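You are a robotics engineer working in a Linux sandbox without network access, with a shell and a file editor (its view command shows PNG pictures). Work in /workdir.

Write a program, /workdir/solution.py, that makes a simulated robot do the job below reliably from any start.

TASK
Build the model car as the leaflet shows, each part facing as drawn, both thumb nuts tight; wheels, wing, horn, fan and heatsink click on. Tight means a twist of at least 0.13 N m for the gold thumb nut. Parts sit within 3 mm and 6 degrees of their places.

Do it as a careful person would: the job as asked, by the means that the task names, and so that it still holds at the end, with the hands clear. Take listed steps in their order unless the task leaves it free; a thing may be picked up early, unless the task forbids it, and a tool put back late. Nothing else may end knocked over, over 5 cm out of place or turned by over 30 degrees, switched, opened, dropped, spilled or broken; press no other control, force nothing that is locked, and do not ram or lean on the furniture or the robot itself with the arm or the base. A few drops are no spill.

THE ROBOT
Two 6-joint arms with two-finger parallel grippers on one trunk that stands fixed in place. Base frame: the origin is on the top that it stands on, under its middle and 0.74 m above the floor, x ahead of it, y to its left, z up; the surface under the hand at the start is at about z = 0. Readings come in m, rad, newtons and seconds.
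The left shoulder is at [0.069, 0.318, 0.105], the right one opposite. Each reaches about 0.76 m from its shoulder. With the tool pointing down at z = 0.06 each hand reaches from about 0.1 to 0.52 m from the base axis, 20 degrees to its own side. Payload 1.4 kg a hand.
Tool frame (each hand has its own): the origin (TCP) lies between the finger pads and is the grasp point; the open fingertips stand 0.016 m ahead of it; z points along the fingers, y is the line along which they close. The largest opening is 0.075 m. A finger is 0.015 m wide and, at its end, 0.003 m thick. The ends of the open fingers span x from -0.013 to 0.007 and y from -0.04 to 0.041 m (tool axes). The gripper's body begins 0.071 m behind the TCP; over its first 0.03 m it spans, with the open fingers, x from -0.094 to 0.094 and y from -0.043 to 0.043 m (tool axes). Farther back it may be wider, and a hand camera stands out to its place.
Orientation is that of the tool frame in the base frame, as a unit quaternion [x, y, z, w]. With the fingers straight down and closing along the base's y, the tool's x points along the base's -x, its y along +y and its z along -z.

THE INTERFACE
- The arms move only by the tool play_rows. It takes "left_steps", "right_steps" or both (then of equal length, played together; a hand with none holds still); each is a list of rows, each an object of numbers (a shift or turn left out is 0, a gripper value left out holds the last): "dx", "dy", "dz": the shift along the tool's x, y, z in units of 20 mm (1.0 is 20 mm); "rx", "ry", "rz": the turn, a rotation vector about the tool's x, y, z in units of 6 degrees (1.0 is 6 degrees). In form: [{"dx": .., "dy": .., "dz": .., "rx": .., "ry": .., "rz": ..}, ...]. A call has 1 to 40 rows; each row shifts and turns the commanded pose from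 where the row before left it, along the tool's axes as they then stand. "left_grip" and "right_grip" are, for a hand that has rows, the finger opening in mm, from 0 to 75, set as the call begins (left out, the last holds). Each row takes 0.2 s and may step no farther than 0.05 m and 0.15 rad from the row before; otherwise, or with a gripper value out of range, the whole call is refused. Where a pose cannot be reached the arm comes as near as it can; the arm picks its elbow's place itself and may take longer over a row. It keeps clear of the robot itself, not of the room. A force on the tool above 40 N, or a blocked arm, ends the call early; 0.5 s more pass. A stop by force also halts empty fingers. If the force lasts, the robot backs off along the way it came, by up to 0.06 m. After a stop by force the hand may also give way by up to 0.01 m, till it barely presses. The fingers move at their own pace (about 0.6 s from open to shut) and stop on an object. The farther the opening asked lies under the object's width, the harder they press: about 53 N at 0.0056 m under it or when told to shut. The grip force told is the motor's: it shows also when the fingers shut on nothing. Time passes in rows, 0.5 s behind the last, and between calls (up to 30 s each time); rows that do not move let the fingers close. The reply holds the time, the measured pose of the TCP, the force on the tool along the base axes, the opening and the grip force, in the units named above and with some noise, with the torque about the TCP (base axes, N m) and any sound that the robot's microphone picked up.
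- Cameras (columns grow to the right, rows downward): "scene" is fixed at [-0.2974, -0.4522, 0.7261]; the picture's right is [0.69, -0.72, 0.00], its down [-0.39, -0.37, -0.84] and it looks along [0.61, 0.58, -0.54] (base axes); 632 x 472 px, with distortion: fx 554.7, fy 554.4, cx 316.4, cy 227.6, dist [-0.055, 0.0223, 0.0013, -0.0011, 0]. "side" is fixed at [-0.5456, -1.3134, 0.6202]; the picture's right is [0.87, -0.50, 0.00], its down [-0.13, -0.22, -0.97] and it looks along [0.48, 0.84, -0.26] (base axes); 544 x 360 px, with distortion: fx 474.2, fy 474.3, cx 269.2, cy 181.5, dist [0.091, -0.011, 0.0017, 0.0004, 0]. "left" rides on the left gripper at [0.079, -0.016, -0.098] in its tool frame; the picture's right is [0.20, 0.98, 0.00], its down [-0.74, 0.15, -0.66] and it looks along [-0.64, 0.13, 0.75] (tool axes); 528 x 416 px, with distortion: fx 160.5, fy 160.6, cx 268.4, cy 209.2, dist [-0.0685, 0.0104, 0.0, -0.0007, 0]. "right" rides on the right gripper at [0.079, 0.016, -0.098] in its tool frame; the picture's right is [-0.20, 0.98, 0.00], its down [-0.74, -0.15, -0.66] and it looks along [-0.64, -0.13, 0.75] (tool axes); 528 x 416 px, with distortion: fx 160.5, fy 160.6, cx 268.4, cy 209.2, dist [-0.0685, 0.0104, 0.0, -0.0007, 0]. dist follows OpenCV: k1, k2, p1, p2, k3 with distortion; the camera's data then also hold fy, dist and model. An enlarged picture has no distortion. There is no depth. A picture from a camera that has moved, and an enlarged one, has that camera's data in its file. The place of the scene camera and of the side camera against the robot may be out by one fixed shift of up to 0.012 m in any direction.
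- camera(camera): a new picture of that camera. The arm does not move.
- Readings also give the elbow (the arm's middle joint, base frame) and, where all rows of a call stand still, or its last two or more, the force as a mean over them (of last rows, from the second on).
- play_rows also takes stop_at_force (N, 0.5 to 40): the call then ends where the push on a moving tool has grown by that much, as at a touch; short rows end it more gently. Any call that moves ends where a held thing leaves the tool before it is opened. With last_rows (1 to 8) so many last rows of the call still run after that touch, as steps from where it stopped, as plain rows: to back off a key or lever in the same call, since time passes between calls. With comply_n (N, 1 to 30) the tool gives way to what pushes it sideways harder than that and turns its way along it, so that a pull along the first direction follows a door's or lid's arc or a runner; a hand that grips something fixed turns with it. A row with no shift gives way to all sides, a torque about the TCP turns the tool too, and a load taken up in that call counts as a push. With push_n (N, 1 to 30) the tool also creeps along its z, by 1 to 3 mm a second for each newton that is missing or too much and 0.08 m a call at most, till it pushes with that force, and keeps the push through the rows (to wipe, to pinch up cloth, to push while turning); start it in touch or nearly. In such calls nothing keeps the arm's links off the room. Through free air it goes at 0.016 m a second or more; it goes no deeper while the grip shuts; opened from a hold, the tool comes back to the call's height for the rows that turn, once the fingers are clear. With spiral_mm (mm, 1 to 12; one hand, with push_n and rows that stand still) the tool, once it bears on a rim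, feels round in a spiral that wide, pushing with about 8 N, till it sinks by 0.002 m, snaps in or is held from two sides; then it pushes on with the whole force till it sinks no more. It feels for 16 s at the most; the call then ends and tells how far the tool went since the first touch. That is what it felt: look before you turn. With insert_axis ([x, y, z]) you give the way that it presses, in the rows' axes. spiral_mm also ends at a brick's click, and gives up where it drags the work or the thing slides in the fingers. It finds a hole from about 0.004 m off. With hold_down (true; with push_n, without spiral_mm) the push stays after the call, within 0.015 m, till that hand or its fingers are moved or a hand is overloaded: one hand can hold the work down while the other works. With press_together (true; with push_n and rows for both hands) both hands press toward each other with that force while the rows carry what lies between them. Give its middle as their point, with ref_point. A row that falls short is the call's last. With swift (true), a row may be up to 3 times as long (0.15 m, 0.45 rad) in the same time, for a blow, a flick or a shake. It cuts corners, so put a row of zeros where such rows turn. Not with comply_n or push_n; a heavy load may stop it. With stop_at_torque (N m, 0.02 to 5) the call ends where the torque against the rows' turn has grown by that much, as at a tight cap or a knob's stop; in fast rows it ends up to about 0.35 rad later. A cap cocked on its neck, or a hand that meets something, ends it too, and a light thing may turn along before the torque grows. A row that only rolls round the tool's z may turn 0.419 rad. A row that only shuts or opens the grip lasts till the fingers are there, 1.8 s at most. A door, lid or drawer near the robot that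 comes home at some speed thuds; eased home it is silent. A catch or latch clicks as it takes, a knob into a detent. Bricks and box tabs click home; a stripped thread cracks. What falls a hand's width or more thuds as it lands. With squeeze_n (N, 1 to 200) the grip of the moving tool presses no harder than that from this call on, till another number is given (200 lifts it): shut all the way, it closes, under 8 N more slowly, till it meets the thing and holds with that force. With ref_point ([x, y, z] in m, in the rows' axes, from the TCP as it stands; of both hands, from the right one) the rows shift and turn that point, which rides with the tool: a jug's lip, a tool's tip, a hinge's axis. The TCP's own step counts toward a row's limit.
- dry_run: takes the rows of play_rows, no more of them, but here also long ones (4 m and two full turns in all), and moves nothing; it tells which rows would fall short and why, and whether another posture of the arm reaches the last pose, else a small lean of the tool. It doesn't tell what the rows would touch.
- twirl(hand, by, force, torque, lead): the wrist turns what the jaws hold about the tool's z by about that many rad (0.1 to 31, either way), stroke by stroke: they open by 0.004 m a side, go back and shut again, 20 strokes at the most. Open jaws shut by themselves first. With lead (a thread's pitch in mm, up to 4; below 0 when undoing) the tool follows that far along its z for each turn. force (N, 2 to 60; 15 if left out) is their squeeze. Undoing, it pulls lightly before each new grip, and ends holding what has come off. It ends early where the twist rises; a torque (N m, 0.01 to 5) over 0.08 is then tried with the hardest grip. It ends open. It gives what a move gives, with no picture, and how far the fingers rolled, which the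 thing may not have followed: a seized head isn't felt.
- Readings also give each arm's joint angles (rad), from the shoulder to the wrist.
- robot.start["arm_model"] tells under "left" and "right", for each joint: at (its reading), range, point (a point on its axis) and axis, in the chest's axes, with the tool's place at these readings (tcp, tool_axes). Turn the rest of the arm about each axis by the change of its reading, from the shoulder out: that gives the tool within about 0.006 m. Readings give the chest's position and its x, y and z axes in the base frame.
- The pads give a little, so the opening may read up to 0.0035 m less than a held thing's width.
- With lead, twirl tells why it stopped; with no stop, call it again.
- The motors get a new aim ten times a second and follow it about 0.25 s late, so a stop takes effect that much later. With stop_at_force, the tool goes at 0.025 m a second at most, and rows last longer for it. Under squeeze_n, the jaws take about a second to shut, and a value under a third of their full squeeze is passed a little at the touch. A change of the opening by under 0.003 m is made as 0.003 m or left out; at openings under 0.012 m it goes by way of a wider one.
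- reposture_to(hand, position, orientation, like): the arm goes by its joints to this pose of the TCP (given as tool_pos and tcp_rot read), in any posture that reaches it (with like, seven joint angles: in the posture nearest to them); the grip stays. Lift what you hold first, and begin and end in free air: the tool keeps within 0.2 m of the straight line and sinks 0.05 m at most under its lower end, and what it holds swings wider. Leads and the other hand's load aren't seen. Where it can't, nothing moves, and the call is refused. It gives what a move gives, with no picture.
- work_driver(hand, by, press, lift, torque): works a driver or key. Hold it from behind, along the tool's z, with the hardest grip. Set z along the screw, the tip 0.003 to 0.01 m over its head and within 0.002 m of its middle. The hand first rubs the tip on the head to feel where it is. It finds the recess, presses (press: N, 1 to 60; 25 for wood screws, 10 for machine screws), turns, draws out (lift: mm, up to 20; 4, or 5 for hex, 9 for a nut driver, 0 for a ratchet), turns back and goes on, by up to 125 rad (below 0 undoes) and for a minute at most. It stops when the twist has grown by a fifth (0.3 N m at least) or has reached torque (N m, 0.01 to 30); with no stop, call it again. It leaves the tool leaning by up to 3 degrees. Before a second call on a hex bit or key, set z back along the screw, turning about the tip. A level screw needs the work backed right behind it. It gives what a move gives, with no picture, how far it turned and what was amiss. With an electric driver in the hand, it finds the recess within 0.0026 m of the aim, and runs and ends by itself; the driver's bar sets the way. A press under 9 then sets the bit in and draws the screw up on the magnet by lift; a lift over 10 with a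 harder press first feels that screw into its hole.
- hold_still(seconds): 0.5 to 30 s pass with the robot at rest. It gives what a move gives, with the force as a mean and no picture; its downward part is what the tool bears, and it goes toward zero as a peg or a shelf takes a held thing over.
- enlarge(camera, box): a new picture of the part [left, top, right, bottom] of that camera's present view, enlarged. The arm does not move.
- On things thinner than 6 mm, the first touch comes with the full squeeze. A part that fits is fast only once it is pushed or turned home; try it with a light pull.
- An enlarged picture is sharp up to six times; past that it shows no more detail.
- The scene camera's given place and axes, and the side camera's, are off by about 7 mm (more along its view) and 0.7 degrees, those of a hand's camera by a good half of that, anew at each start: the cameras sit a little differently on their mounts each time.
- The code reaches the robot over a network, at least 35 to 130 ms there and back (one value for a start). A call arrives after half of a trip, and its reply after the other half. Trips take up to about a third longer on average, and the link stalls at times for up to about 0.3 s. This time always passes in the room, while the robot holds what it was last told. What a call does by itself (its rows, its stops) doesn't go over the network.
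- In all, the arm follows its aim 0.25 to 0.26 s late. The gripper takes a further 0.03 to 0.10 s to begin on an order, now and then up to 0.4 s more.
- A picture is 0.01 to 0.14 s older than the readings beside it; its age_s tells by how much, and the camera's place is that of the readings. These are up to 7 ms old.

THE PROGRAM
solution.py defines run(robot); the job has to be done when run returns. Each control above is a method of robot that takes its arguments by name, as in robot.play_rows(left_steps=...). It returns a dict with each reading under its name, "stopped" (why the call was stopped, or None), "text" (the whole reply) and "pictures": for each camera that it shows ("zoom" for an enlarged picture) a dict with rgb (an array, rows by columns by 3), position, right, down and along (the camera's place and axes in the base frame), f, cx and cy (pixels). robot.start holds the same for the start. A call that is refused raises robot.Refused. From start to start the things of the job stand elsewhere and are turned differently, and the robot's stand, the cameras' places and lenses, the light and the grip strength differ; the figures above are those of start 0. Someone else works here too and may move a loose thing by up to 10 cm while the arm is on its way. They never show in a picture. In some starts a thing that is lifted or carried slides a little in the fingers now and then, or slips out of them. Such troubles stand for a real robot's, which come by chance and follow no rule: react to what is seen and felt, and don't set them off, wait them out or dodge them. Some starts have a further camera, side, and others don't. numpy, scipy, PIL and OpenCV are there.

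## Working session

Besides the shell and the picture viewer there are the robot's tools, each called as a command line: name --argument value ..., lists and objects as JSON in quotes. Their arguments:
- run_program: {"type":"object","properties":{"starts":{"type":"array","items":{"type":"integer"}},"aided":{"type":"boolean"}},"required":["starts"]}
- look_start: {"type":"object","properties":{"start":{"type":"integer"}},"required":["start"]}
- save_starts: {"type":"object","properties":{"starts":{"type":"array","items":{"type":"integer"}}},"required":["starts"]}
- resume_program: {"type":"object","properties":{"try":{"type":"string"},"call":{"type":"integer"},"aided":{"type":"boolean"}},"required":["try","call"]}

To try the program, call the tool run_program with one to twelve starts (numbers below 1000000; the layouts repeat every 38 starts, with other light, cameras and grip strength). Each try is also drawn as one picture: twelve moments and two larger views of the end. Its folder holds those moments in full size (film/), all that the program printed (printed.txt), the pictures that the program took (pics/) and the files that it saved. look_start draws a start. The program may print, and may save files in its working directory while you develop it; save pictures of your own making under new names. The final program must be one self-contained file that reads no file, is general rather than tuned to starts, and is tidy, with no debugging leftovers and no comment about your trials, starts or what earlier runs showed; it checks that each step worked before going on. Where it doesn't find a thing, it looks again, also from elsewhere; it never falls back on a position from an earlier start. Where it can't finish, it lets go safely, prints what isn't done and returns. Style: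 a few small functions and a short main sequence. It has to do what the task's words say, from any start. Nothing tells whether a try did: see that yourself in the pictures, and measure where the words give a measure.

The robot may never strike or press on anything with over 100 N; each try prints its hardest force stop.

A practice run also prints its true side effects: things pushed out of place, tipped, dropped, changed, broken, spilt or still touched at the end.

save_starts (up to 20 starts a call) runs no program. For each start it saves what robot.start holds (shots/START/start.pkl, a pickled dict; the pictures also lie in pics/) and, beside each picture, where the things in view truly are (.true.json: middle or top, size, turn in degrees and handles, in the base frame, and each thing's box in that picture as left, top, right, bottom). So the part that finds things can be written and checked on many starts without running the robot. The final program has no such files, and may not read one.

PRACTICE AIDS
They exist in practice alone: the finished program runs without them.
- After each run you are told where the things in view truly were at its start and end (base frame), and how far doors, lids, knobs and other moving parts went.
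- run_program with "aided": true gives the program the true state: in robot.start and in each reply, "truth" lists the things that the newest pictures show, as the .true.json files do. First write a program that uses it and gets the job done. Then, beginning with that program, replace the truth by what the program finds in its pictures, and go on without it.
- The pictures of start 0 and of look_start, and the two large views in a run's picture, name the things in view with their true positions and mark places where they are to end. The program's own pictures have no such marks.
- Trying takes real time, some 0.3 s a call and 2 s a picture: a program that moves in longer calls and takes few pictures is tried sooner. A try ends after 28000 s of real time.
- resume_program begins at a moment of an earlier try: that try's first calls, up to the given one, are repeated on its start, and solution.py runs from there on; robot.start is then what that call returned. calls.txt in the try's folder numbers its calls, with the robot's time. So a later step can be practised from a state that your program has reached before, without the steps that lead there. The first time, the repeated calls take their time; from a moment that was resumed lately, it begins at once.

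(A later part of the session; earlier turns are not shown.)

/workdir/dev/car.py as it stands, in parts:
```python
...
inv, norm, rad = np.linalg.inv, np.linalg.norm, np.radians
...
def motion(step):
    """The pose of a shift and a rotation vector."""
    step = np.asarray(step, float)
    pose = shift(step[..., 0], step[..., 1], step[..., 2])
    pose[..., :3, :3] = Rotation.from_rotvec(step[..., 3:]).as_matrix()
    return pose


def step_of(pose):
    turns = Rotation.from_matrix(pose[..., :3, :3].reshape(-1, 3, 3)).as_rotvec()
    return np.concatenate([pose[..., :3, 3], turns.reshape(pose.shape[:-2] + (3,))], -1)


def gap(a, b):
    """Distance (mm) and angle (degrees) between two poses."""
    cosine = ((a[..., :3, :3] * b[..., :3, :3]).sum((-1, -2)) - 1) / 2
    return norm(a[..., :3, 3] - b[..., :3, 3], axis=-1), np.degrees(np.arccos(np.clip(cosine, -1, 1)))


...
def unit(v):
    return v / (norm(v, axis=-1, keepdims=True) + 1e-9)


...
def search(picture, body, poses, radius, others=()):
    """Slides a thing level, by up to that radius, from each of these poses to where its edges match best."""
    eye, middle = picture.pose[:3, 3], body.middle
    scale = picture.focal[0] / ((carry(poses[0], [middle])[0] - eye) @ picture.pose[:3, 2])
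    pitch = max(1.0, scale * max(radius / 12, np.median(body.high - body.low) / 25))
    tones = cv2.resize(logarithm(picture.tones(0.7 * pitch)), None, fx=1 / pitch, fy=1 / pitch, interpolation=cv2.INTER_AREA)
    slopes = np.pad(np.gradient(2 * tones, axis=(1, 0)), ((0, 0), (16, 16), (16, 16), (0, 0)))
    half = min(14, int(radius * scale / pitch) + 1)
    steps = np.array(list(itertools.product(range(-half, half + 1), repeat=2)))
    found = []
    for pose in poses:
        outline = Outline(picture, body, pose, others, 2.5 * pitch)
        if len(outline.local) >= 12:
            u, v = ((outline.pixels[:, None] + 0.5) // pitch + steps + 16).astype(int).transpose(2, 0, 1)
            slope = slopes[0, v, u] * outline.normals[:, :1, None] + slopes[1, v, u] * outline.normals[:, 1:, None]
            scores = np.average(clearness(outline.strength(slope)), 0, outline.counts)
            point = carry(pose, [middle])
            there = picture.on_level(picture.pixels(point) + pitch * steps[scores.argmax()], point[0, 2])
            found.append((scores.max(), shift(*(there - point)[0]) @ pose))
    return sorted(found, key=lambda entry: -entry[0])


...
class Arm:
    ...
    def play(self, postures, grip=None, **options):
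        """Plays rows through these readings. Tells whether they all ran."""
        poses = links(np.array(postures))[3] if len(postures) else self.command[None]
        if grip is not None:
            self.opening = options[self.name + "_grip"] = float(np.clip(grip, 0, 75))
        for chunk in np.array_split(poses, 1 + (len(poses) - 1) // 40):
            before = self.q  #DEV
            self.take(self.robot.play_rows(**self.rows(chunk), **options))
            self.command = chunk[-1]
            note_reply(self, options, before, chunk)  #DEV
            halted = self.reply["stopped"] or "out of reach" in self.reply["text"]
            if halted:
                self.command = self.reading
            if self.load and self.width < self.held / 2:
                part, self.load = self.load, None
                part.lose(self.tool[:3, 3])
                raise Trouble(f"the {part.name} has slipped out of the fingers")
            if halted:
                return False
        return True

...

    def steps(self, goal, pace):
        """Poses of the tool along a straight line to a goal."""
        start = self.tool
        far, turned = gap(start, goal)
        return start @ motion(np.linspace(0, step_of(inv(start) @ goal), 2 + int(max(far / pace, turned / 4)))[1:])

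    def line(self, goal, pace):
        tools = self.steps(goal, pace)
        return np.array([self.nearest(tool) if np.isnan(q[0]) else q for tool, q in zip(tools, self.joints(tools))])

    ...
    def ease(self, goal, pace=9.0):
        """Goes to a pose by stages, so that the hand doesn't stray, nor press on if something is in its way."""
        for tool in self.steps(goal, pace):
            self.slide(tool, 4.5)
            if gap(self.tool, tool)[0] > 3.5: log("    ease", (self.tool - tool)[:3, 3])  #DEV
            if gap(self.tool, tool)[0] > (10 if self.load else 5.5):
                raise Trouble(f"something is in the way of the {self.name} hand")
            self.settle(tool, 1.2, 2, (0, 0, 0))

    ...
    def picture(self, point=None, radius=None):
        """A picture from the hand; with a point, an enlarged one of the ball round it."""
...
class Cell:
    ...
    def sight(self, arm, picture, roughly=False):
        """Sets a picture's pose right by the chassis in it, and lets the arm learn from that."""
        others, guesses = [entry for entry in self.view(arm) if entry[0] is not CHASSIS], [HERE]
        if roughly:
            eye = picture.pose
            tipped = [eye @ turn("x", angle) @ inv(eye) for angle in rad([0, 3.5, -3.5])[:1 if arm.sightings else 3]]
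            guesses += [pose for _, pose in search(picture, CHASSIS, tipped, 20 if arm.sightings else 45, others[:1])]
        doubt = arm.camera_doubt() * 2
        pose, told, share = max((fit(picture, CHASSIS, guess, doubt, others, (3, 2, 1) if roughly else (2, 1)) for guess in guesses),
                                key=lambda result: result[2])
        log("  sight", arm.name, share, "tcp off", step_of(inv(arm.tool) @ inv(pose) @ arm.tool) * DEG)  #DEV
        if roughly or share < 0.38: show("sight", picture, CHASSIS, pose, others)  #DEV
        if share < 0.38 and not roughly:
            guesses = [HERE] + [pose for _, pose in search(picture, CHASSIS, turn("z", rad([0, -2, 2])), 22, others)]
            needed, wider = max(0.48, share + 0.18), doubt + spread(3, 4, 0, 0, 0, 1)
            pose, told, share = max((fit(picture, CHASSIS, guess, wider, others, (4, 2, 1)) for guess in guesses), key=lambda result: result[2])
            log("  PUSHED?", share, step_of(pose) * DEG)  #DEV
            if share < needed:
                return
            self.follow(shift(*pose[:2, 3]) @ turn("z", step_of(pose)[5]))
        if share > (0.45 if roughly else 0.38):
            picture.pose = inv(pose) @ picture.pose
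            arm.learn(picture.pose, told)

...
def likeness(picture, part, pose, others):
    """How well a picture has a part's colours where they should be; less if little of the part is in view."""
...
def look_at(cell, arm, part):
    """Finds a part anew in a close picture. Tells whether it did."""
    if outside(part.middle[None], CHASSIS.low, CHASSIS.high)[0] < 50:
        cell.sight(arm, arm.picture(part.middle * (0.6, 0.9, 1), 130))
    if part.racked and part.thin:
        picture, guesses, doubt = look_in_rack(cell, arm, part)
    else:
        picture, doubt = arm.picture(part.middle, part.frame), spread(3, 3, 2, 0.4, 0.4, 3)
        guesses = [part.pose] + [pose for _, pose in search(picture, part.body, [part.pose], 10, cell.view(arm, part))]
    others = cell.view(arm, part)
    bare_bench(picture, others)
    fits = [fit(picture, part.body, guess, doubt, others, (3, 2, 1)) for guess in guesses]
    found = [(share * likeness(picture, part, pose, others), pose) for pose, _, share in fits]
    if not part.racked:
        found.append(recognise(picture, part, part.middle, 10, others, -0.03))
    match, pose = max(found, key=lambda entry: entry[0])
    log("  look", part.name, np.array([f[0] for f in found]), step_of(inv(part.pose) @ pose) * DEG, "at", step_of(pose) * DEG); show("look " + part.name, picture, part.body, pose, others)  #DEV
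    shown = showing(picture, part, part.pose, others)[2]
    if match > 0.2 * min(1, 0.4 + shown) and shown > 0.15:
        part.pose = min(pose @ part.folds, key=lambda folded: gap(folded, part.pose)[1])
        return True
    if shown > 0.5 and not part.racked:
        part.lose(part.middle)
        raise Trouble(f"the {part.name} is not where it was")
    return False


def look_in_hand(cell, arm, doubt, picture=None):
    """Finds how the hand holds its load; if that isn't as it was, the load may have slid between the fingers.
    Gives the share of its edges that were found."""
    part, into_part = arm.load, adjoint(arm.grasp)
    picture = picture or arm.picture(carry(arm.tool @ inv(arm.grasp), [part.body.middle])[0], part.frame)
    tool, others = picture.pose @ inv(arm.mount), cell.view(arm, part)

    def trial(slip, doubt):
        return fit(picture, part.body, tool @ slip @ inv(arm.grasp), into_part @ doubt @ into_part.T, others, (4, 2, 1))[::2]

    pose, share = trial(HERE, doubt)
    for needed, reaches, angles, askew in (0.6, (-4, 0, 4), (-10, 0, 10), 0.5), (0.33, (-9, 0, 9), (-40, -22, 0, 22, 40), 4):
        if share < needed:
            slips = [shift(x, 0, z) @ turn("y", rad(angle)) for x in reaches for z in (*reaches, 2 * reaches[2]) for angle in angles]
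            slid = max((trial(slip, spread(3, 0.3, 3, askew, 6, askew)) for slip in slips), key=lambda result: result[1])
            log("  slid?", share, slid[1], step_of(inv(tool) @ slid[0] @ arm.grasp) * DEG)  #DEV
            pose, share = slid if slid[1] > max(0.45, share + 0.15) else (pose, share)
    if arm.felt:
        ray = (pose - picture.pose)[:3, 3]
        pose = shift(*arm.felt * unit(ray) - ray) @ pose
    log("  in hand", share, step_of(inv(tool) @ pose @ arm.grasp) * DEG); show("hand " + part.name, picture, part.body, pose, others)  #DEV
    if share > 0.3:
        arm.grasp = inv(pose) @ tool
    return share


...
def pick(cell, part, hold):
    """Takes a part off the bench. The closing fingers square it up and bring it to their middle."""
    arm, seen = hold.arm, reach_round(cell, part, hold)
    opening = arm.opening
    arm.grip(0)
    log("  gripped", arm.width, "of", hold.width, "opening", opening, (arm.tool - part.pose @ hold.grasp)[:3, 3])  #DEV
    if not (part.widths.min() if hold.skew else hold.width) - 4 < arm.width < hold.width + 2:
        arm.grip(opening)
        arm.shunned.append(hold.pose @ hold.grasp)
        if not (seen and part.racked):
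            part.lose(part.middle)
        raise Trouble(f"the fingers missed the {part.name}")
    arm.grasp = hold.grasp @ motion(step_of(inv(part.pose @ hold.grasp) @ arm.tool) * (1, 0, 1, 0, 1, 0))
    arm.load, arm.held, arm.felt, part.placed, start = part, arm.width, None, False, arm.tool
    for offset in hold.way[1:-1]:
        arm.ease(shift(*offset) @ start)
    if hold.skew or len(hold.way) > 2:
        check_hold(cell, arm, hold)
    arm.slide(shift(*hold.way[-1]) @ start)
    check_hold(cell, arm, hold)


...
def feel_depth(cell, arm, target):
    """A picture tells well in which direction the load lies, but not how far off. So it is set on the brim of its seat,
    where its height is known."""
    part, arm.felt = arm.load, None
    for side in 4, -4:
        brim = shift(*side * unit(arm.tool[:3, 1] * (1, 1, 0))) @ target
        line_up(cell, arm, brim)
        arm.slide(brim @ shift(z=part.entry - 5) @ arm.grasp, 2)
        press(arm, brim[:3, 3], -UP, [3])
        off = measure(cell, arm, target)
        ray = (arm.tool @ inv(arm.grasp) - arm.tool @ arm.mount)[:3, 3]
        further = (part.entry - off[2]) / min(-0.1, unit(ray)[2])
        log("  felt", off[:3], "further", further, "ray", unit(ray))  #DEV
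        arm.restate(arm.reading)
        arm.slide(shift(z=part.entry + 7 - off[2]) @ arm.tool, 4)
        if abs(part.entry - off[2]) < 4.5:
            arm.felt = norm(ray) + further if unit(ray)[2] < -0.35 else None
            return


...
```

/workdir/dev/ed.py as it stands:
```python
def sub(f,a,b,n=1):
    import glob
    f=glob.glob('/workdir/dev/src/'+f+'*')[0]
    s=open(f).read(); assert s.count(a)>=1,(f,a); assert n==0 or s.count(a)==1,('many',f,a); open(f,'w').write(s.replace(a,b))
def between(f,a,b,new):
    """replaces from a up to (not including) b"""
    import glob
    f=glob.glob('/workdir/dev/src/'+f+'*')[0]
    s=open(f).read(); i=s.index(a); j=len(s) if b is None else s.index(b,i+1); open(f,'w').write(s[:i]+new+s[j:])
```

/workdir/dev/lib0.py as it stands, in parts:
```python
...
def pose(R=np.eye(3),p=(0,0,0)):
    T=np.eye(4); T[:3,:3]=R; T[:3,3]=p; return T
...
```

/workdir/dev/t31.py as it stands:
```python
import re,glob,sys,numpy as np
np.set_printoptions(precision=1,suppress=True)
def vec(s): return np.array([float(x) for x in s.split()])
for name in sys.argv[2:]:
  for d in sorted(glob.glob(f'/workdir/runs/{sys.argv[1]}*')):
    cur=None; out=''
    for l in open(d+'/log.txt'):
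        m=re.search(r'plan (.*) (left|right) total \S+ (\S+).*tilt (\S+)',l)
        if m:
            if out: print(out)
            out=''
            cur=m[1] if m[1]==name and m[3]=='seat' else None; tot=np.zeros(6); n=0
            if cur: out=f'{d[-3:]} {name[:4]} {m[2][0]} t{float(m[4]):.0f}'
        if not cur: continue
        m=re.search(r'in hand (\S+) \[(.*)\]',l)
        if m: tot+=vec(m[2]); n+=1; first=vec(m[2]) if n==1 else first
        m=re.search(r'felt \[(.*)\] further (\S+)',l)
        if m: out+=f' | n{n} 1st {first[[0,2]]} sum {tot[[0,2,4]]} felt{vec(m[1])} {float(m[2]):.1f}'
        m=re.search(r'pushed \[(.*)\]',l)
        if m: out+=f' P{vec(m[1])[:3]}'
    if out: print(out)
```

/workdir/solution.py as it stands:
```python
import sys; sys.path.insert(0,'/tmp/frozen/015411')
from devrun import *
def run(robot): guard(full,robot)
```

```bash
cd /workdir/dev; cat src/10_geometry* src/20_kin*; cat ed.py; cat devrun.py; cat full; cat build.py
```

```text
import itertools
import re
from collections import namedtuple
from contextlib import suppress

import cv2
import numpy as np
from scipy.optimize import least_squares
from scipy.spatial import ConvexHull
from scipy.spatial.transform import Rotation

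cv2.setNumThreads(1)
inv, norm, rad = np.linalg.inv, np.linalg.norm, np.radians


class Trouble(Exception):
    """A step did not work out."""


class Impasse(Trouble):
    """A step did not work out, and is not likely to at another try."""


# ---------------------------------------------------------------- geometry

def shift(x=0.0, y=0.0, z=0.0):
    pose = np.tile(np.eye(4), np.broadcast(x, y, z).shape + (1, 1))
    pose[..., 0, 3], pose[..., 1, 3], pose[..., 2, 3] = x, y, z
    return pose


def turn(axis, angle):
    i, j = (("xyz".index(axis) + k) % 3 for k in (1, 2))
    pose = np.tile(np.eye(4), np.shape(angle) + (1, 1))
    pose[..., i, i] = pose[..., j, j] = np.cos(angle)
    pose[..., j, i], pose[..., i, j] = np.sin(angle), -np.sin(angle)
    return pose


def motion(step):
    """The pose of a shift and a rotation vector."""
    step = np.asarray(step, float)
    pose = shift(step[..., 0], step[..., 1], step[..., 2])
    pose[..., :3, :3] = Rotation.from_rotvec(step[..., 3:]).as_matrix()
    return pose


def step_of(pose):
    turns = Rotation.from_matrix(pose[..., :3, :3].reshape(-1, 3, 3)).as_rotvec()
    return np.concatenate([pose[..., :3, 3], turns.reshape(pose.shape[:-2] + (3,))], -1)


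def gap(a, b):
    """Distance (mm) and angle (degrees) between two poses."""
    cosine = ((a[..., :3, :3] * b[..., :3, :3]).sum((-1, -2)) - 1) / 2
    return norm(a[..., :3, 3] - b[..., :3, 3], axis=-1), np.degrees(np.arccos(np.clip(cosine, -1, 1)))


def carry(pose, points):
    return np.asarray(points) @ pose[..., :3, :3].swapaxes(-1, -2) + pose[..., None, :3, 3]


def unit(v):
    return v / (norm(v, axis=-1, keepdims=True) + 1e-9)


def spread(*sigmas):
    """Covariance of a pose from three shifts (mm) and three turns (degrees)."""
    return np.diag(np.r_[sigmas[:3], rad(sigmas[3:])] ** 2)


def adjoint(pose):
    """Takes a small motion from a frame's own axes to those in which its pose is given."""
    rot, out = pose[:3, :3], np.zeros((6, 6))
    out[:3, :3] = out[3:, 3:] = rot
    out[:3, 3:] = np.cross(pose[:3, 3], rot.T).T
    return out


# ---------------------------------------------------------------- shapes

class Solid:
    """A convex body between two polygons; a round one shows no edges along its side."""

    def __init__(self, foot, top, paint, round_=False, fillet=0.0):
        self.corners, self.paint, self.round, self.fillet = np.r_[foot, top], paint, round_, fillet
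        n, i = len(foot), np.arange(len(foot))
        j, middle = (i + 1) % n, self.corners.mean(0)
        caps = [np.cross(ring[1] - ring[0], ring[2] - ring[1]) for ring in (foot, top)]
        normals = unit(np.r_[np.cross(foot[j] - foot, top - foot), caps])
        anchors = np.r_[foot, foot[:1], top[:1]]
        self.normals = normals * np.sign(((anchors - middle) * normals).sum(1))[:, None]
        self.levels = (self.normals * anchors).sum(1)
        self.ends = self.corners[np.c_[np.r_[i, i + n, i], np.r_[j, j + n, i + n]]]
        self.sides = np.c_[np.r_[i, i, i], np.r_[0 * i + n, 0 * i + n + 1, (i - 1) % n]]
        self.smooth = np.repeat([False, False, round_], n)

    def at(self, pose):
        return Solid(*np.split(carry(pose, self.corners), 2), self.paint, self.round, self.fillet)


def prism(outline, z0, z1, paint, top=None, round_=False):
    rings = [np.c_[ring, np.full(len(ring), z)] for ring, z in ((outline, z0), (outline if top is None else top, z1))]
    return [Solid(*rings, paint, round_)]


def along_x(outline, x0, x1, paint):
    return [Solid(*(np.c_[np.full(len(outline), x), outline] for x in (x0, x1)), paint)]


def oblong(x, y, length, width):
    return np.array([(-1, -1), (1, -1), (1, 1), (-1, 1)]) * (length / 2, width / 2) + (x, y)


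def box(x, y, length, width, z0, z1, paint):
    return prism(oblong(x, y, length, width), z0, z1, paint)


def rod(x, y, radius, z0, z1, paint, top_radius=None):
    angles = np.linspace(0, 2 * np.pi, 32 if radius > 9.5 else 16, endpoint=False)
    ring = np.c_[np.cos(angles), np.sin(angles)] * 2 / (1 + np.cos(angles[1] / 2))
    return prism(ring * radius + (x, y), z0, z1, paint, ring * (top_radius or radius) + (x, y), True)


def hole(x, y, radius, z, paint="any"):
    return rod(x, y, radius, z - 0.1, z + 0.1, paint)


def rim(x, y, length, width, profile, paint):
    """Four walls round a seat of that size; the profile gives (distance from the seat, height)."""
    rings = np.array([np.c_[oblong(x, y, length + 2 * out, width + 2 * out), np.full(4, z)] for out, z in profile])
    return [Solid(rings[:, k - 1], rings[:, k], paint) for k in range(4)]


def filleted(radius, solids):
    return [Solid(*np.split(solid.corners, 2), solid.paint, solid.round, radius) for solid in solids]


def moved(pose, solids):
    return [solid.at(pose) for solid in solids]


def across(y, z, solids):
    """Lays upright solids along x."""
    return moved(shift(0, y, z) @ turn("y", np.pi / 2), solids)


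def mirrored(solids):
    return solids + moved(np.diag([-1, 1, 1, 1]), solids)


class Body:
    """Solids that move as one."""

    def __init__(self, solids):
        self.solids, self.corners = solids, np.concatenate([solid.corners for solid in solids])
        self.lows, self.highs = (np.array([end(solid.corners, 0) for solid in solids]) for end in (np.min, np.max))
        self.low, self.high = self.lows.min(0), self.highs.max(0)
        self.middle, self.radius = (self.low + self.high) / 2, norm(self.high - self.low) / 2

    def skin(self, spacing):
        """Points along all edges, about that far apart."""
        ends = np.concatenate([solid.ends for solid in self.solids])
        points = np.concatenate([np.linspace(a, b, 2 + int(norm(b - a) / spacing)) for a, b in ends])
        points = points[np.argsort(-norm(points - self.middle, axis=1), kind="stable")]
        return points[np.unique(np.round(points / spacing), axis=0, return_index=True)[1]]


def cast(scene, eye, rays):
    """First hit of each ray in a scene of (body, pose): how far along it, the paint and the normal."""
    reach, paints = np.full(len(rays), np.inf), np.full(len(rays), "any", "U8")
    normals, lengths = np.zeros((len(rays), 3)), norm(rays, axis=1)
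    for body, pose in scene:
        start, ways = (eye - pose[:3, 3]) @ pose[:3, :3], rays @ pose[:3, :3]
        middles, sizes = (body.lows + body.highs) / 2 - start, ((body.highs - body.lows) ** 2).sum(1) / 4
        passing = np.maximum(middles @ ways.T / lengths, 0) ** 2 >= ((middles ** 2).sum(1) - sizes)[:, None]
        for k in np.flatnonzero(passing.any(1)):
            solid, near = body.solids[k], np.flatnonzero(passing[k])
            slope = ways[near] @ solid.normals.T
            cuts = (solid.levels - solid.normals @ start) / np.where(slope == 0, 1e-12, slope)
            entries = np.where(slope < 0, cuts, -np.inf)
            entry = entries.max(1)
            hit = (entry > 0) & (entry < np.minimum(np.where(slope < 0, np.inf, cuts).min(1), reach[near]))
            reach[near[hit]], paints[near[hit]] = entry[hit], solid.paint
            normals[near[hit]] = solid.normals[entries[hit].argmax(1)] @ pose[:3, :3].T
    return reach, paints, normals


def clearance(scene, centres, radii, enough=20.0):
    """How far each ball stays from everything in a scene, up to what is enough."""
    points, radii = centres.reshape(-1, 3), np.broadcast_to(radii, centres.shape[:-1]).ravel()
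    room = np.full(len(points), enough)
    for body, pose in scene:
        local = (points - pose[:3, 3]) @ pose[:3, :3]
        near = np.flatnonzero(outside(local, body.low, body.high) < room + radii)
        local = local[near]
        for solid, low, high in zip(body.solids, body.lows, body.highs) if len(near) else ():
            bound = outside(local, low, high) - radii[near]
            close = np.flatnonzero(bound < room[near])
            if len(close):
                beyond = (local[close] @ solid.normals.T - solid.levels).max(1) - radii[near[close]]
                room[near[close]] = np.minimum(room[near[close]], np.where(beyond < -radii[near[close]], beyond, np.maximum(beyond, bound[close])))
    return room.reshape(centres.shape[:-1])


def outside(points, low, high):
    excess = points - np.clip(points, low, high)
    return np.sqrt(np.einsum("ij,ij->i", excess, excess))


# ---------------------------------------------------------------- the arm's links

SHOULDER, UPPER, FORE, CRANK, WRIST = 20.0, 264.0, 252.24, 0.2402, 74.0
TOOL = shift(44.0, 0, 166.3)
LOWEST = np.array([-2.0, -1.536, 0.4, -1.536, -1.536, -2.059])
HIGHEST = np.array([2.0, 2.059, 3.054, 1.536, 1.536, 2.059])


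def links(q):
    """Frames of the upper arm, the forearm, the wrist and the tool, from the arm's foot."""
    q = np.moveaxis(np.asarray(q), -1, 0)
    upper = turn("z", q[0]) @ shift(SHOULDER) @ turn("y", q[1])
    fore = upper @ shift(z=UPPER) @ turn("y", q[2] - CRANK)
    wrist = fore @ shift(z=FORE) @ turn("y", q[3] + CRANK) @ shift(z=WRIST)
    return upper, fore, wrist, wrist @ turn("x", q[4]) @ turn("z", q[5]) @ TOOL


def solve(tool):
    """Joint angles for tool poses given from the arm's foot; NaN where they are too far away."""
    centre = (tool @ inv(TOOL))[..., :3, 3]
    swing = np.arctan2(centre[..., 1], centre[..., 0])
    rot = turn("z", -swing) @ tool
    pitch = np.arctan2(rot[..., 0, 2], rot[..., 2, 2]) % (2 * np.pi)
    out = norm(centre[..., :2], axis=-1) - SHOULDER - WRIST * np.sin(pitch)
    up = centre[..., 2] - WRIST * np.cos(pitch)
    cosine = (out ** 2 + up ** 2 - UPPER ** 2 - FORE ** 2) / (2 * UPPER * FORE)
    bend = np.arccos(np.where(np.abs(cosine) < 1, cosine, np.nan))
    lean = np.arctan2(out, up) - np.arctan2(FORE * np.sin(bend), UPPER + FORE * np.cos(bend))
    return np.stack([swing, lean, bend + CRANK, pitch - lean - bend - CRANK, -np.arcsin(np.clip(rot[..., 1, 2], -1, 1)),
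                     np.arctan2(rot[..., 1, 0], rot[..., 1, 1])], -1)


def sub(f,a,b,n=1):
    import glob
    f=glob.glob('/workdir/dev/src/'+f+'*')[0]
    s=open(f).read(); assert s.count(a)>=1,(f,a); assert n==0 or s.count(a)==1,('many',f,a); open(f,'w').write(s.replace(a,b))
def between(f,a,b,new):
    """replaces from a up to (not including) b"""
    import glob
    f=glob.glob('/workdir/dev/src/'+f+'*')[0]
    s=open(f).read(); i=s.index(a); j=len(s) if b is None else s.index(b,i+1); open(f,'w').write(s[:i]+new+s[j:])
"""Dev harness: counts calls, saves and restores checkpoints."""
import sys, pickle, traceback, os
sys.path.insert(0,'/workdir/dev')
import car
from car import *
car.print=lambda *a:None
import time; T0=time.time(); LIMIT=4500
class Proxy:
    def __init__(s, robot): s._r=robot; s.start=robot.start; s.Refused=robot.Refused
    def __getattr__(s, k):
        if k.startswith('_'): raise AttributeError(k)
        f=getattr(s._r,k)
        def g(**a):
            DEVS['calls']+=1
            if time.time()-T0>LIMIT: log('TIMEOUT'); raise SystemExit
            return f(**a)
        return g
    def __reduce__(s): return (type(None),())
def resume(robot, run, call):
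    import glob
    f=glob.glob(f'/workdir/runs/{run}/ck{call:04d}_*.pkl')[0]
    cell=pickle.load(open(f,'rb')); cell.robot=Proxy(robot); DEVS['calls']=call
    refresh(cell)
    for a in cell.arms:
        a.robot=cell.robot; old=a.tool; a.take(robot.start)
    return cell
def guard(f,*a):
    try: return f(*a)
    except Exception: log('CRASH',traceback.format_exc())
    except SystemExit:
        if f.__name__ in('install','recover'): raise
def startno(): return int(os.getcwd().split('start')[-1].split('_')[0])
def compare(cell):
    from mock import truth
    T=truth(startno())
    for p in cell.parts:
        if p.slot is not None: continue
        c=[t for t in T if t.name==p.name and t.pose is not None]
        if p.pose is None: log('CMP',p.name,'MISSING',[t.pose[:2,3] for t in c]); continue
        if not c: log('CMP',p.name,'no truth',p.pose[:3,3]); continue
        t=min(c,key=lambda t:norm(t.middle-p.middle)); log('CMP',p.name,p.middle-t.middle,gap(p.pose@p.folds,t.pose)[1].min())
def offline(run, tag):
    import glob
    f=sorted(glob.glob(f'/workdir/runs/*{run}*/ck*{tag}*.pkl'))[-1]; DEVS['save']=False
    cell=pickle.load(open(f,'rb')); refresh(cell); return cell
def refresh(cell):
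    cell.strap=cell.parts[9]; cell.__dict__.setdefault('bench',HERE)
    for a in cell.arms:
        a.__dict__.setdefault('felt',None)
        if a.holding is False: a.holding=None
    for p,n in zip(cell.parts,kit()):
        for k,v in n.__dict__.items():
            if k not in p.__dict__ or k not in ('pose','fitted','placed','fast','lost_at','dropped'): setattr(p,k,v)
def why(cell,arm,part,pose,way,slack=8,top=6,wanted=None):
    G=(pose@part.folds[:,None]@part.grasps); W=np.broadcast_to(part.widths,G.shape[:2]); m=np.ones(G.shape[:2],bool)&(True if wanted is None else wanted); G=G[m]; W=np.minimum(W[m]+slack,75)
    Q=np.array([arm.joints(shift(*o)@G) for o in along(np.array(way,float),12)]); ok=~np.isnan(Q[...,0]).any(0); print(arm.name,'reachable at 0:',(~np.isnan(Q[0,:,0])).sum(),'all way:',ok.sum(),'of',len(G))
    if not ok.any(): return
    sc=cell.scene(arm,part); Q=Q[:,ok]; G=G[ok]; W=W[ok]; R=np.array([arm.room(q,sc,W) for q in Q]); nf=arm.balls[:,4].nonzero()[0].size; R[...,nf:]-=3; best=R.min((0,2))
    names={id(TABLE):'TABLE',id(CHASSIS):'CHASSIS',id(RACKS):'RACKS',id(ROD_RACK):'ROD_RACK',id(ROOM):'ROOM',id(TRUNK):'TRUNK',id(FOOT):'FOOT'}
    for i in np.argsort(-best)[:top]:
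        k,b=np.unravel_index(R[:,i].argmin(),R[:,i].shape); r=[arm.room(Q[k,i],[e],W[i])[b] for e in sc]; e=sc[np.argmin(r)]
        print('  room',best[i].round(1),'tilt',np.degrees(np.arccos(-G[i,2,2])).round(),'step',k,'ball',b,'finger' if b<nf else arm.balls[b,:3] if b<len(arm.balls) else 'arm',('SELF' if arm.room(Q[k,i],[],W[i])[b]<=min(r) else names.get(id(e[0]),getattr(e[0],'name','other'))),np.degrees(Q[k,i]).round(),'own',arm.room(Q[0,i],[(part.body,pose)],W[i]).min().round(1))
def jac(q):
    T=links(q)[3]; J=np.zeros((6,6))
    for i in range(6):
        d=np.zeros(6); d[i]=1e-5; U=links(q+d)[3]
        J[:3,i]=(U-T)[:3,3]/1e-5/1000; J[3:,i]=Rotation.from_matrix(U[:3,:3]@T[:3,:3].T).as_rotvec()/1e-5
    return J
def tell(arm,tag=''):
    W=np.r_[arm.reply[arm.name+'_contact_force'],arm.reply[arm.name+'_ft_torque']]; e=solve(arm.command)-arm.q; tau=-jac(arm.q).T@W
    log(tag,'W',W,'e',e*1000,'tau',tau,'K',np.round(tau/e),'tool',arm.tool[:3,3],arm.reply.get('heard'))
def full(robot,first=0,cell=None):
    if cell is None:
        cell=Cell(Proxy(robot)); get_bearings(cell); checkpoint(cell,'bearings')
        try: survey(cell,cell.parts)
        except Trouble as t: log('TROUBLE',t)
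        compare(cell); checkpoint(cell,'survey')
    bad=0
    for p in cell.parts[first:]:
        if not p.fitted and not guard(install,cell,p):
            log('GIVEUP',p.name); bad+=1
            if bad>1 or p.name in('battery','strap'): break
            guard(recover,cell)
            for q in cell.parts:
                if (p.name,q.name) in (('servo','horn'),('speed controller','fan'),('motor','heatsink')): q.fitted=True
            p.fitted=True
    for arm in cell.arms: cell.make_way(arm)
    log('END',sum(p.fitted for p in cell.parts),'bad',bad,[p.name for p in cell.parts if not p.fitted][:1])
def prepass(robot):
    cell=Cell(Proxy(robot)); get_bearings(cell); checkpoint(cell,'bearings')
    try: survey(cell,cell.parts)
    except Trouble as t: log('TROUBLE',t)
    compare(cell); checkpoint(cell,'survey')
    for p in cell.parts:
        if p.slot is None: persist(cell,p,True)
    log('END',[p.name for p in cell.parts if p.slot is None and (p.pose is None or hemmed_in(cell,p))])
#!/bin/bash
# freezes the present build for a batch and writes a wrapper that runs it whole
cd /workdir; python3 dev/build.py; d=/tmp/frozen/$(date +%H%M%S); mkdir -p $d; cp dev/car.py dev/devrun.py $d; sed -i "s#sys.path.insert(0,'/workdir/dev')#sys.path.append('/workdir/dev')#" $d/devrun.py
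cat > solution.py <<F
import sys; sys.path.insert(0,'$d')
from devrun import *
def run(robot): guard(full,robot)
F
import glob,sys
s=''.join(open(f).read() for f in sorted(glob.glob('/workdir/dev/src/*.py'))).rstrip()+'\n'
open('/workdir/dev/car.py','w').write(s)
if '--final' in sys.argv: open('/workdir/solution.py','w').write(''.join(l for l in s.splitlines(True) if '#DEV' not in l))
```

```bash
cd /workdir/dev; export OMP_NUM_THREADS=1; cat t25.py; cat t8.py | head -40; cat t30.py; python3 t31.py 046 aerial | cut -c1-260 | head -30; python3 t32.py 046 wheel | cut -c1-220 | head -40
```

```text
# whole-plan simulation with ideal execution
from t10 import *
import time
def fake_move(cell,p,aside):
    s,e=plan(cell,p,aside); out.append(f'{p.name[:4]}>'+('' if e.seated else 'T')+(f'k{abs(s.skew)*57.3:.0f}' if s.skew else '')+(f'w{norm(s.way[1][:2]):.0f}' if len(s.way)>2 else '')); p.pose=e.pose
    if e.seated:
        p.fitted=p.placed=True; p.pose=p.seat
        if len(s.way)==2: out.pop()
def fake_drag(cell,p,push,*a): out.append(f'{p.name[:4]}:drag'); p.next=shift(*push)@p.pose
def fake_rake(cell,p,push,*a): out.append(f'{p.name[:4]}:rake'); p.next=shift(*push)@p.pose
def fake_survey(cell,w,near=None):
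    for p in w:
        if hasattr(p,'next'): p.pose=p.next
        else: p.fitted=True; out.append(p.name[:4]+'?'); raise Trouble('')
car.move=fake_move; car.drag=fake_drag; car.rake=fake_rake; car.survey=fake_survey; car.recover=lambda c:None
car.print=lambda t:str(t) and out.append('!!'+str(t).replace('no grasp takes the ','').replace(' to its seat',''))
car.checkpoint=lambda *a:None
for k in (map(int,sys.argv[1:]) if len(sys.argv)>3 or ':' not in sys.argv[1] else range(*map(int,sys.argv[1].split(':')))):
    t=time.time(); out=[]; cell=world(k); cell.strap=cell.parts[9]; cell.busy=cell.arms[0]
    for p in cell.parts:
        if not install(cell,p): out.append('FAIL_'+p.name); p.pose=p.seat; p.fitted=p.placed=True
    print(k,round(time.time()-t),*out,flush=True)
from mock import *
car.DEVS['save']=False
def world(k):
    m=Mock(k); cell=Cell(m); cell.mounts=m.world
    for a in cell.arms: a.base=m.world@a.foot
    cell.parts=truth(k); cell.strap=cell.parts[9]; return cell
if __name__=='__main__':
  for k in map(int,sys.argv[1:]):
    cell=world(k); print('== layout',k)
    for p in cell.parts[:13]:
        if p.pose is not None:
            try:
                for _ in range(3):
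                    s,e,g=plan(cell,p); p.pose=e.pose
                    if e.pose is p.seat: break
            except Trouble as t: print('TROUBLE',t)
        p.pose=p.seat
import sys
from devrun import *
cell=offline(sys.argv[1],sys.argv[2]); name=sys.argv[3]
for p in cell.parts:
    if p.pose is not None and not p.placed and p.slot is None: print(p.name,p.pose[:3,3].round(),round(np.degrees(np.arctan2(p.pose[1,0],p.pose[0,0]))),end='; ')
print(); print('mounts',cell.mounts[:3,3])
for p in cell.parts:
    if p.name==name and p.pose is not None and not p.placed:
        p.find_grasps(SKEWS if len(p.folds)<5 else [0],6)
        print(p.pose[:3,3],'ways',[w[1].round() for w in ways_out(cell,p)][:3],grasp_cost(cell,p))
        for a in cell.arms: why(cell,a,p,p.pose,[[0,0,0],[0,0,1]],top=4)
134 aeri l t24 | n4 1st [-0.1 -0.5] sum [ 1.  -2.7  2.4] felt[2.  5.7 8.5] -11.2 | n7 1st [-0.1 -0.5] sum [ 0.6 -4.8  1.9] felt[ 2.2 -5.7  7.7] -12.6 P[ 1.9 -0.5  5.1]
135 aeri l t48 | n4 1st [1.7 1.9] sum [ 2.3  0.  -0.8] felt[-0.1  3.7 14.7] -2.4 P[-1.4 -0.2  7. ]
136 aeri l t24 | n4 1st [ 0.1 -1.9] sum [ 0.5 -4.2  1.4] felt[3.1 5.3 8.3] -11.4 | n7 1st [ 0.1 -1.9] sum [ 0.8 -6.1  1.6] felt[ 2.3 -5.1 10.2] -8.5 P[ 0.9 -3.2  5.7]
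137 aeri l t24 | n4 1st [-0.4 -2. ] sum [ 0.1 -4.1  1.4] felt[ 2.   3.4 20. ] 6.2 P[ 1.1  0.  -1.9]
138 aeri l t24 | n4 1st [ 0.5 -2.3] sum [ 1.  -4.5  0.9] felt[ 0.2  4.1 20.5] 6.8 | n7 1st [ 0.5 -2.3] sum [ 1.2 -6.2  1.4] felt[ 1.8 -3.5 21.4] 8.4 P[ 3.3 -0.4  5.1]
139 aeri l t24 | n4 1st [-0.4 -1.1] sum [ 0.1 -3.2  1.3] felt[ 0.4  4.4 19. ] 4.4 P[0.8 0.1 1.6]
140 aeri l t12 | n4 1st [ 0.7 -2.2] sum [ 1.5 -4.5  0.8] felt[-0.5  2.8 20.7] 6.0 | n7 1st [ 0.7 -2.2] sum [ 2.2 -6.3  1.1] felt[ 0.3 -3.6 22.4] 8.4 P[-0.1 -1.2 23.9] P[-0.4 -1.2 24.3] P[ 2.6 -2.4  7.1]
141 aeri l t12 | n4 1st [ 0.4 -1.2] sum [ 1.1 -3.3  0.6] felt[-0.3  3.9 20.3] 5.6 P[-0.2 -0.1  2.6]
142 aeri l t12 | n4 1st [-0.  -1.4] sum [ 0.9 -3.6 -0.6] felt[ 0.6  3.9 19.6] 4.4 P[-0.8  0.1  2.3]
143 aeri l t24 | n4 1st [-1.1 -1. ] sum [-0.6 -3.9  0.3] felt[ 3.1  2.8 20.1] 6.1 P[ 0.4 -0.1  0.1]
144 aeri l t48 | n4 1st [-0.5  0.6] sum [-0.7 -1.5 -1.5] felt[ 1.8  3.6 17.8] 3.4 P[1.7 0.4 3.9]
134 2493 whee l t90 |d-0.5,1.3 P-0.8,-0.8,0.6 I-1.0,-0.3,1.5 ok
134 2549 whee r t90 |d0.4,-0.5 P0.2,0.6,0.3 I-0.7,1.6,1.0 ok
134 2617 whee l t90 |d0.6,1.8 P-0.6,2.7,11 P-1.6,1.4,0.8 I-1.5,1.0,-0.9 ok
134 2686 whee l t90 |d1.1,0.4 P-1.6,0.8,2.0 I-0.6,-0.3,0.7 ok
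135 1392 whee r t90 |d1.0,-0.3 P-1.1,-2.1,10 P-0.6,-3.4,10 sp P0.1,-7.0,13 |d1.2,-0.3 P-0.6,-2.9,10 P0.4,-4.2,10 |d1.2,-0.4 P-0.3,-3.7,11 P0.9,-5.4,11 TR |d1.1,-0.3 P-0.1,-2.4,10 P0.2,-3.8,8.8 sp P-0.1,-6.3,13 |d1.3,-0.3
135 1583 whee r t90
136 1736 whee l t90 |d0.0,-1.9 P-0.4,-0.6,0.8 I-0.4,-0.1,0.6 ok
136 1800 whee l t90 |d0.9,-1.3 P-1.6,-0.5,13 P-0.2,-1.6,2.2 I-0.8,-0.9,1.9 ok
136 1870 whee l t90 |d-0.4,-1.1 P0.2,0.7,2.4 I0.5,1.0,1.2 ok
136 1948 whee l t90 |d-0.3,-1.9 P-1.4,0.5,1.6 I-1.1,-0.6,1.8 ok
137 1285 whee r t90 |d-0.1,-0.6 P-0.0,0.2,0.8 I0.3,1.2,1.3 ok
137 1351 whee r t90 |d-0.0,-0.0 P0.1,1.2,0.3 I-0.2,1.1,0.9 ok
137 1402 whee r t90 TR
137 1423 whee r t90 TR
137 1441 whee r t90 TR
137 1459 whee r t90 TR
137 1481 whee r t90 TR
137 1505 whee r t90 TR TR
137 1539 whee r t90 |d0.2,1.0 P-3.4,1.4,15 P-5.7,2.2,14 |d0.1,1.1 P-3.6,-1.6,14 P-0.6,-1.7,2.9 I-0.3,-0.8,2.4 I-0.4,-0.6,2.4 ok
137 1675 whee r t90 |d-0.5,-2.2 P-0.1,-2.1,13 P0.5,-0.6,2.5 I-0.3,-1.1,1.4 I-0.1,-1.4,3.1 ok
138 1513 whee r t90 TR
138 1522 whee r t90 TR
138 1548 whee r t90 |d0.1,-0.9 P0.7,-0.5,-0.3 I-0.9,-1.0,0.6 ok
138 1614 whee r t90 |d-0.3,0.1 P0.9,2.0,-0.5 I0.2,0.9,0.5 ok
138 1670 whee r t90 TR TR TR TR
139 2025 whee r t90 |d1.4,-1.0 P-1.4,1.6,12 P-0.9,0.4,0.7 I-0.5,1.2,0.5 ok
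139 2101 whee r t90 |d-0.2,0.7 P-1.6,2.9,12 P0.6,2.1,0.9 I0.1,2.1,1.7 ok
139 2167 whee l t90 |d-0.3,-0.4 P-0.4,1.9,1.6 I0.3,1.2,2.4 ok
139 2244 whee l t90 |d-0.2,-0.7 P-3.5,-1.8,15 P-3.9,-1.9,15 |d0.2,-0.6 P-2.4,-1.6,15 P-3.2,-2.1,15 sp P-3.0,1.0,6.5 I-0.3,0.8,4.7 ok
140 1164 whee l t90 |d0.8,0.2 P-0.4,-0.6,1.4 I-0.4,-0.2,0.8 ok
140 1227 whee l t90 |d0.4,-1.1 P-0.6,-0.6,1.9 I-0.7,0.1,1.9 ok
140 1290 whee l t90 |d0.2,-0.3 P-0.0,0.3,0.6 I-1.4,-0.4,0.9 ok
140 1353 whee l t90 |d0.4,-0.0 P-1.5,0.7,1.6 I-1.9,0.3,1.8 ok
141 1583 whee l t90 |d8.6,-4.6 P-0.1,0.0,11 P-0.2,0.0,11 sp P0.6,-0.3,12 |d8.6,-4.7 P-0.4,0.7,12 P-0.6,0.4,12 sp P0.8,-0.4,13 |d8.5,-4.5 P-0.9,0.1,11 P-1.2,0.3,11 sp P-0.3,-1.1,12 TR |d8.6,-4.4 P-0.5,1.5,12 P-0.4,0.5,11 
141 1774 whee l t90 |d0.3,1.5 P0.1,-1.5,1.9 I-0.0,-1.1,1.2 ok
141 1833 whee l t90 |d-0.6,-1.0 P-0.9,-1.0,1.8 I-1.1,-0.0,1.9 ok
141 1894 whee l t90 |d1.0,-0.9 P-0.2,0.1,1.4 I-0.1,0.0,1.5
142 1567 whee r t90 |d0.3,-1.8 P-6.1,-2.1,11 |d0.5,-1.8 P-4.1,-1.3,11 |d0.6,-2.0 P-3.3,-2.5,11 TR |d0.7,-2.1 P0.7,-0.7,-0.8 I-0.7,0.4,1.1 ok
142 1714 whee r t90 |d-0.3,-0.7 P0.1,1.5,-0.3 I-0.3,1.6,0.0 ok
142 1782 whee l t90 |d0.1,0.2 P-0.7,0.8,1.4 I-0.5,0.7,1.9 ok
```

```bash
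cd /workdir/dev; cp -r src src_046; cat > /tmp/e1.py <<'EOF'
import sys; sys.path.insert(0,'/workdir/dev')
from ed import *
# 1 crashes
sub('10','''def carry(pose, points):''','''def straight(start, goal, pace, turning):
    """Poses along a straight line to a goal, at most so many mm and degrees apart."""
    far, turned = gap(start, goal)
    return start @ motion(np.linspace(0, step_of(inv(start) @ goal), 2 + int(max(far / pace, turned / turning)))[1:])


def carry(pose, points):''')
between('50','''    def steps(self, goal, pace):''','''    def line(self''','')
sub('50','tools = self.steps(goal, pace)','tools = straight(self.tool, goal, pace, 4)')
sub('50','for tool in self.steps(goal, pace):','for tool in straight(self.tool, goal, pace, 4):')
sub('50','''        if grip is not None:
            self.opening =''','''        poses = np.concatenate([straight(last, pose, 48, 8.4) for last, pose in zip([self.command, *poses], poses)])
        if grip is not None:
            self.opening =''')
sub('40','''    scale = picture.focal[0] / ((carry(poses[0], [middle])[0] - eye) @ picture.pose[:3, 2])
    pitch = max(1.0, scale * max(radius / 12, np.median(body.high - body.low) / 25))''','''    ray = carry(poses[0], [middle])[0] - eye
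    scale = picture.focal[0] / max(ray @ picture.pose[:3, 2], 0.6 * norm(ray))
    pitch = np.clip(scale * max(radius / 12, np.median(body.high - body.low) / 25), 1, 24)''')
sub('60','rad([0, -2, 2])), 22, others)]','rad([0, -2, 2, -4, 4, -6, 6])), 22, others)[:3]]')
# 2 ease
sub('50','''            if gap(self.tool, tool)[0] > (10 if self.load else 5.5):''','''            if gap(self.tool, tool)[0] > max(13 if self.load else 9, (norm(self.reading[:2, 3]) / 177) ** 2):''')
# 3 thin parts
sub('90','''    part, arm.felt = arm.load, None
    for side''','''    part = arm.load
    for side''')
sub('90','''        if abs(part.entry - off[2]) < 4.5:
            arm.felt = norm(ray) + further if unit(ray)[2] < -0.35 else None''','''        if -6 < part.entry - off[2] < 4.5:
            arm.felt = norm(ray) + further if unit(ray)[2] < -0.35 else arm.felt''')
sub('90','''    arm.load, arm.held, arm.felt, part.placed, start = part, arm.width, None, False, arm.tool
''','''    arm.load, arm.held, part.placed, start = part, arm.width, False, arm.tool
    arm.felt = gap(inv(arm.grasp), arm.mount)[0] if part.thin else None
''')
# 4 look_at
sub('90','''    found = [(share * likeness(picture, part, pose, others), pose) for pose, _, share in fits]
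''','''    found = [(share * (0.35 + 0.65 * likeness(picture, part, pose, others)) * (1 - 0.015 * gap(pose, part.pose)[0]), pose) for pose, _, share in fits]
''')
EOF
python3 /tmp/e1.py; python3 build.py; cd /workdir; dev/at 046_start141 1560 1600 | cut -c1-200 | head -30; ls runs/046_start141/ | grep -i "look_wheel" | head
```

```text
[1566] bore 3 moved [-0.51 0.05 -0.02] 0.15 F [0.7, 0.9, 4.5]
[1568] in hand 0.81 [-0.1 0.02 0.12 0.02 0.14 0.01]
[1568] felt [0.96 3.9 14.44] further 0.6 ray [0.41 0.54 -0.73]
[1571] in hand 0.83 [-0.15 0.07 0.51 0.01 -0.09 -0.01]
[1573] in hand 0.81 [-0.2 -0.01 0.09 -0. 0.18 -0. ]
[1574] aligned [-0.63 0.28 15.49 -0. 0.28 -0.13]
[1575] entering [0.47 0.19 13.07 -0.07 -0.06 0.2 ]
[1577] bore 5 moved [-0.87 0.27 -4.86] 0.75 F [4.5, 4.1, 3.2]
[1579] in hand 0.77 [-0.18 0.06 0.36 0.06 0.5 -0.04]
[1579] pushed [1.19 0.41 2.19 -0.05 0.63 0.22]
[1583] INSPECT body post [0.78 0.77 0.78 0.78] 0.76 [-0.18 0.17 -0.5 -0.19 -0.74 -0.19]
[1583] FITTED body post
[1583] plan wheel left total 7.26 seat way [0. 0. 38.] width 25.0 tilt 90.0 skew 0.0 cost 7.26
[1588] look wheel [0.5 0.56] [-12.26 -4.51 -2.94 -0.43 -0.27 1.39] at [65.44 -303.87 31.77 -48.03 -80.95 47.64]
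[1595] look wheel [0.58 0.57] [-0.08 1.01 0.32 0.11 0.04 -2.82] at [65.13 -303.46 30.84 -45.8 -81.72 45.55]
v276_look_wheel.jpg
v276_look_wheel.pkl
v277_look_wheel.jpg
v277_look_wheel.pkl
v309_look_wheel.jpg
v309_look_wheel.pkl
v310_look_wheel.jpg
v310_look_wheel.pkl
v318_look_wheel.jpg
v318_look_wheel.pkl
```

```bash
cd /workdir/dev; export OMP_NUM_THREADS=1; (python3 t25.py 0:19 > /tmp/t25a.txt 2>&1 &) ; (python3 t25.py 19:38 > /tmp/t25b.txt 2>&1 &) ; cat t10.py | head -20; sed -n 1,60p mock.py | cut -c1-200
```

```text
from t8 import *
car.log=lambda *a:None
import re
names={id(TABLE):'TABLE',id(CHASSIS):'CHASSIS',id(RACKS):'RACKS',id(ROD_RACK):'ROD_RACK',id(ROOM):'ROOM',id(TRUNK):'TRUNK',id(FOOT):'FOOT'}
def hard():
    k=None
    for l in open('/tmp/t8.txt'):
        if l.startswith('== layout'): k=int(l.split()[2])
        if l.startswith('TROUBLE'): yield k,re.search('takes the (.*) to',l)[1]
def setup(k,name,nth=0):
    cell=world(k); p=[q for q in cell.parts if q.name==name][nth]
    for q in cell.parts[:cell.parts.index(p)]: q.pose=q.seat
    return cell,p
if __name__=='__main__':
  for k,name in hard():
   for nth in range(1+(name=='thumb nut')):
    cell,p=setup(k,name,nth)
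    if p.pose is None: continue
    a=cell.arms[0]; skin=carry(p.pose,p.skin); sc=cell.scene(a,p)[1:]
    near=sorted((round(clearance([e],skin,0,40.).min()),names.get(id(e[0]),getattr(e[0],'name','limb'))) for e in sc)[:2]
"""Ideal robot without contacts, for shaking out crashes."""
from starts import *
import car
class Mock:
    class Refused(Exception): pass
    def __init__(s,k,render=True):
        s.start=pickle.load(open(f'/workdir/shots/{k}/start.pkl','rb')); s.r=dict(s.start); s.world=shift(*-chassis_at(k),0)
        s.arms={n:Arm(s,n) for n in ('left','right')}; s.parts=truth(k); s.render=render
        for a in s.arms.values(): a.base=s.world@a.foot
    def play_rows(s,**o):
        for n,a in s.arms.items():
            if n+'_steps' in o:
                T=a.reading
                for r in o[n+'_steps']:
                    v=np.array([r[k] for k in ('dx','dy','dz','rx','ry','rz')])*np.repeat([20,rad(6)],3); assert norm(v[:3])<50 and norm(v[3:])<.15+(.27 if norm(v[:5])<1e-6 else 0),v
                    T=T@motion(v)
                a.reading=T; a.q=solve(T); a.width=o.get(n+'_grip',a.width); q=a.q*a.sign+[0,0,0,0,np.pi/2,0]
                s.r=dict(s.r); s.r[n+'_joint angles']=np.insert(q,2,0); s.r[n+'_tool_pos']=(a.foot@T)[:3,3]/1000; s.r[n+'_width']=a.width/1000; s.r['time_s']+=.8+.2*len(o[n+'_steps']); s.r['text']=''
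        return s.r
    def shot(s,n,d):
        a=s.arms[n]; p=Picture(d,a.tool@a.mount); h,w=d['rgb'].shape[:2]; uv=np.mgrid[:h:2,:w:2][::-1].reshape(2,-1).T+.5
        sc=[(TABLE,HERE),(CHASSIS,HERE),(RACKS,HERE),(Body(fingers(a.width,'black')),a.tool)]+[(q.body,q.pose) for q in s.parts if q.pose is not None]
        _,pa,no=cast(sc,p.pose[:3,3],p.rays(uv)); names,i=np.unique(pa,return_inverse=True)
        c=np.nan_to_num(np.array([PAINTS[x] for x in names],float),nan=110)[i]*(.7+.3*no[:,2:]+.1*no[:,:1])
        return dict(d,rgb=cv2.resize(c.reshape(h//2,w//2,3).astype(np.uint8),(w,h)))
    def camera(s,camera): return dict(pictures={camera:s.shot(camera,s.start['pictures'][camera]) if camera in s.arms else s.start['pictures'][camera]})
    def enlarge(s,camera,box):
        d=s.start['pictures'][camera]; z=528/(box[2]-box[0]); e=dict(rgb=d['rgb'],f=d['f']*z,cx=(d['cx']-box[0])*z,cy=(d['cy']-box[1])*z)
        return dict(pictures=dict(zoom=s.shot(camera,e)))
def truth(k):
    parts=kit(); c=chassis_at(k); T=list(L[str(k%38)])
    for p in parts:
        if p.slot is not None: p.pose=p.slot; continue
        t=[t for t in T if t['name'].endswith(p.name)]
        if t:
            t=t[0]; T.remove(t); m=p.body.middle; p.pose=shift(*(np.array(t['centre'][:2])*1000-c),0)@turn('z',rad(t.get('turn',t.get('yaw',0))+90))@shift(-m[0],-m[1])
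    return parts
```

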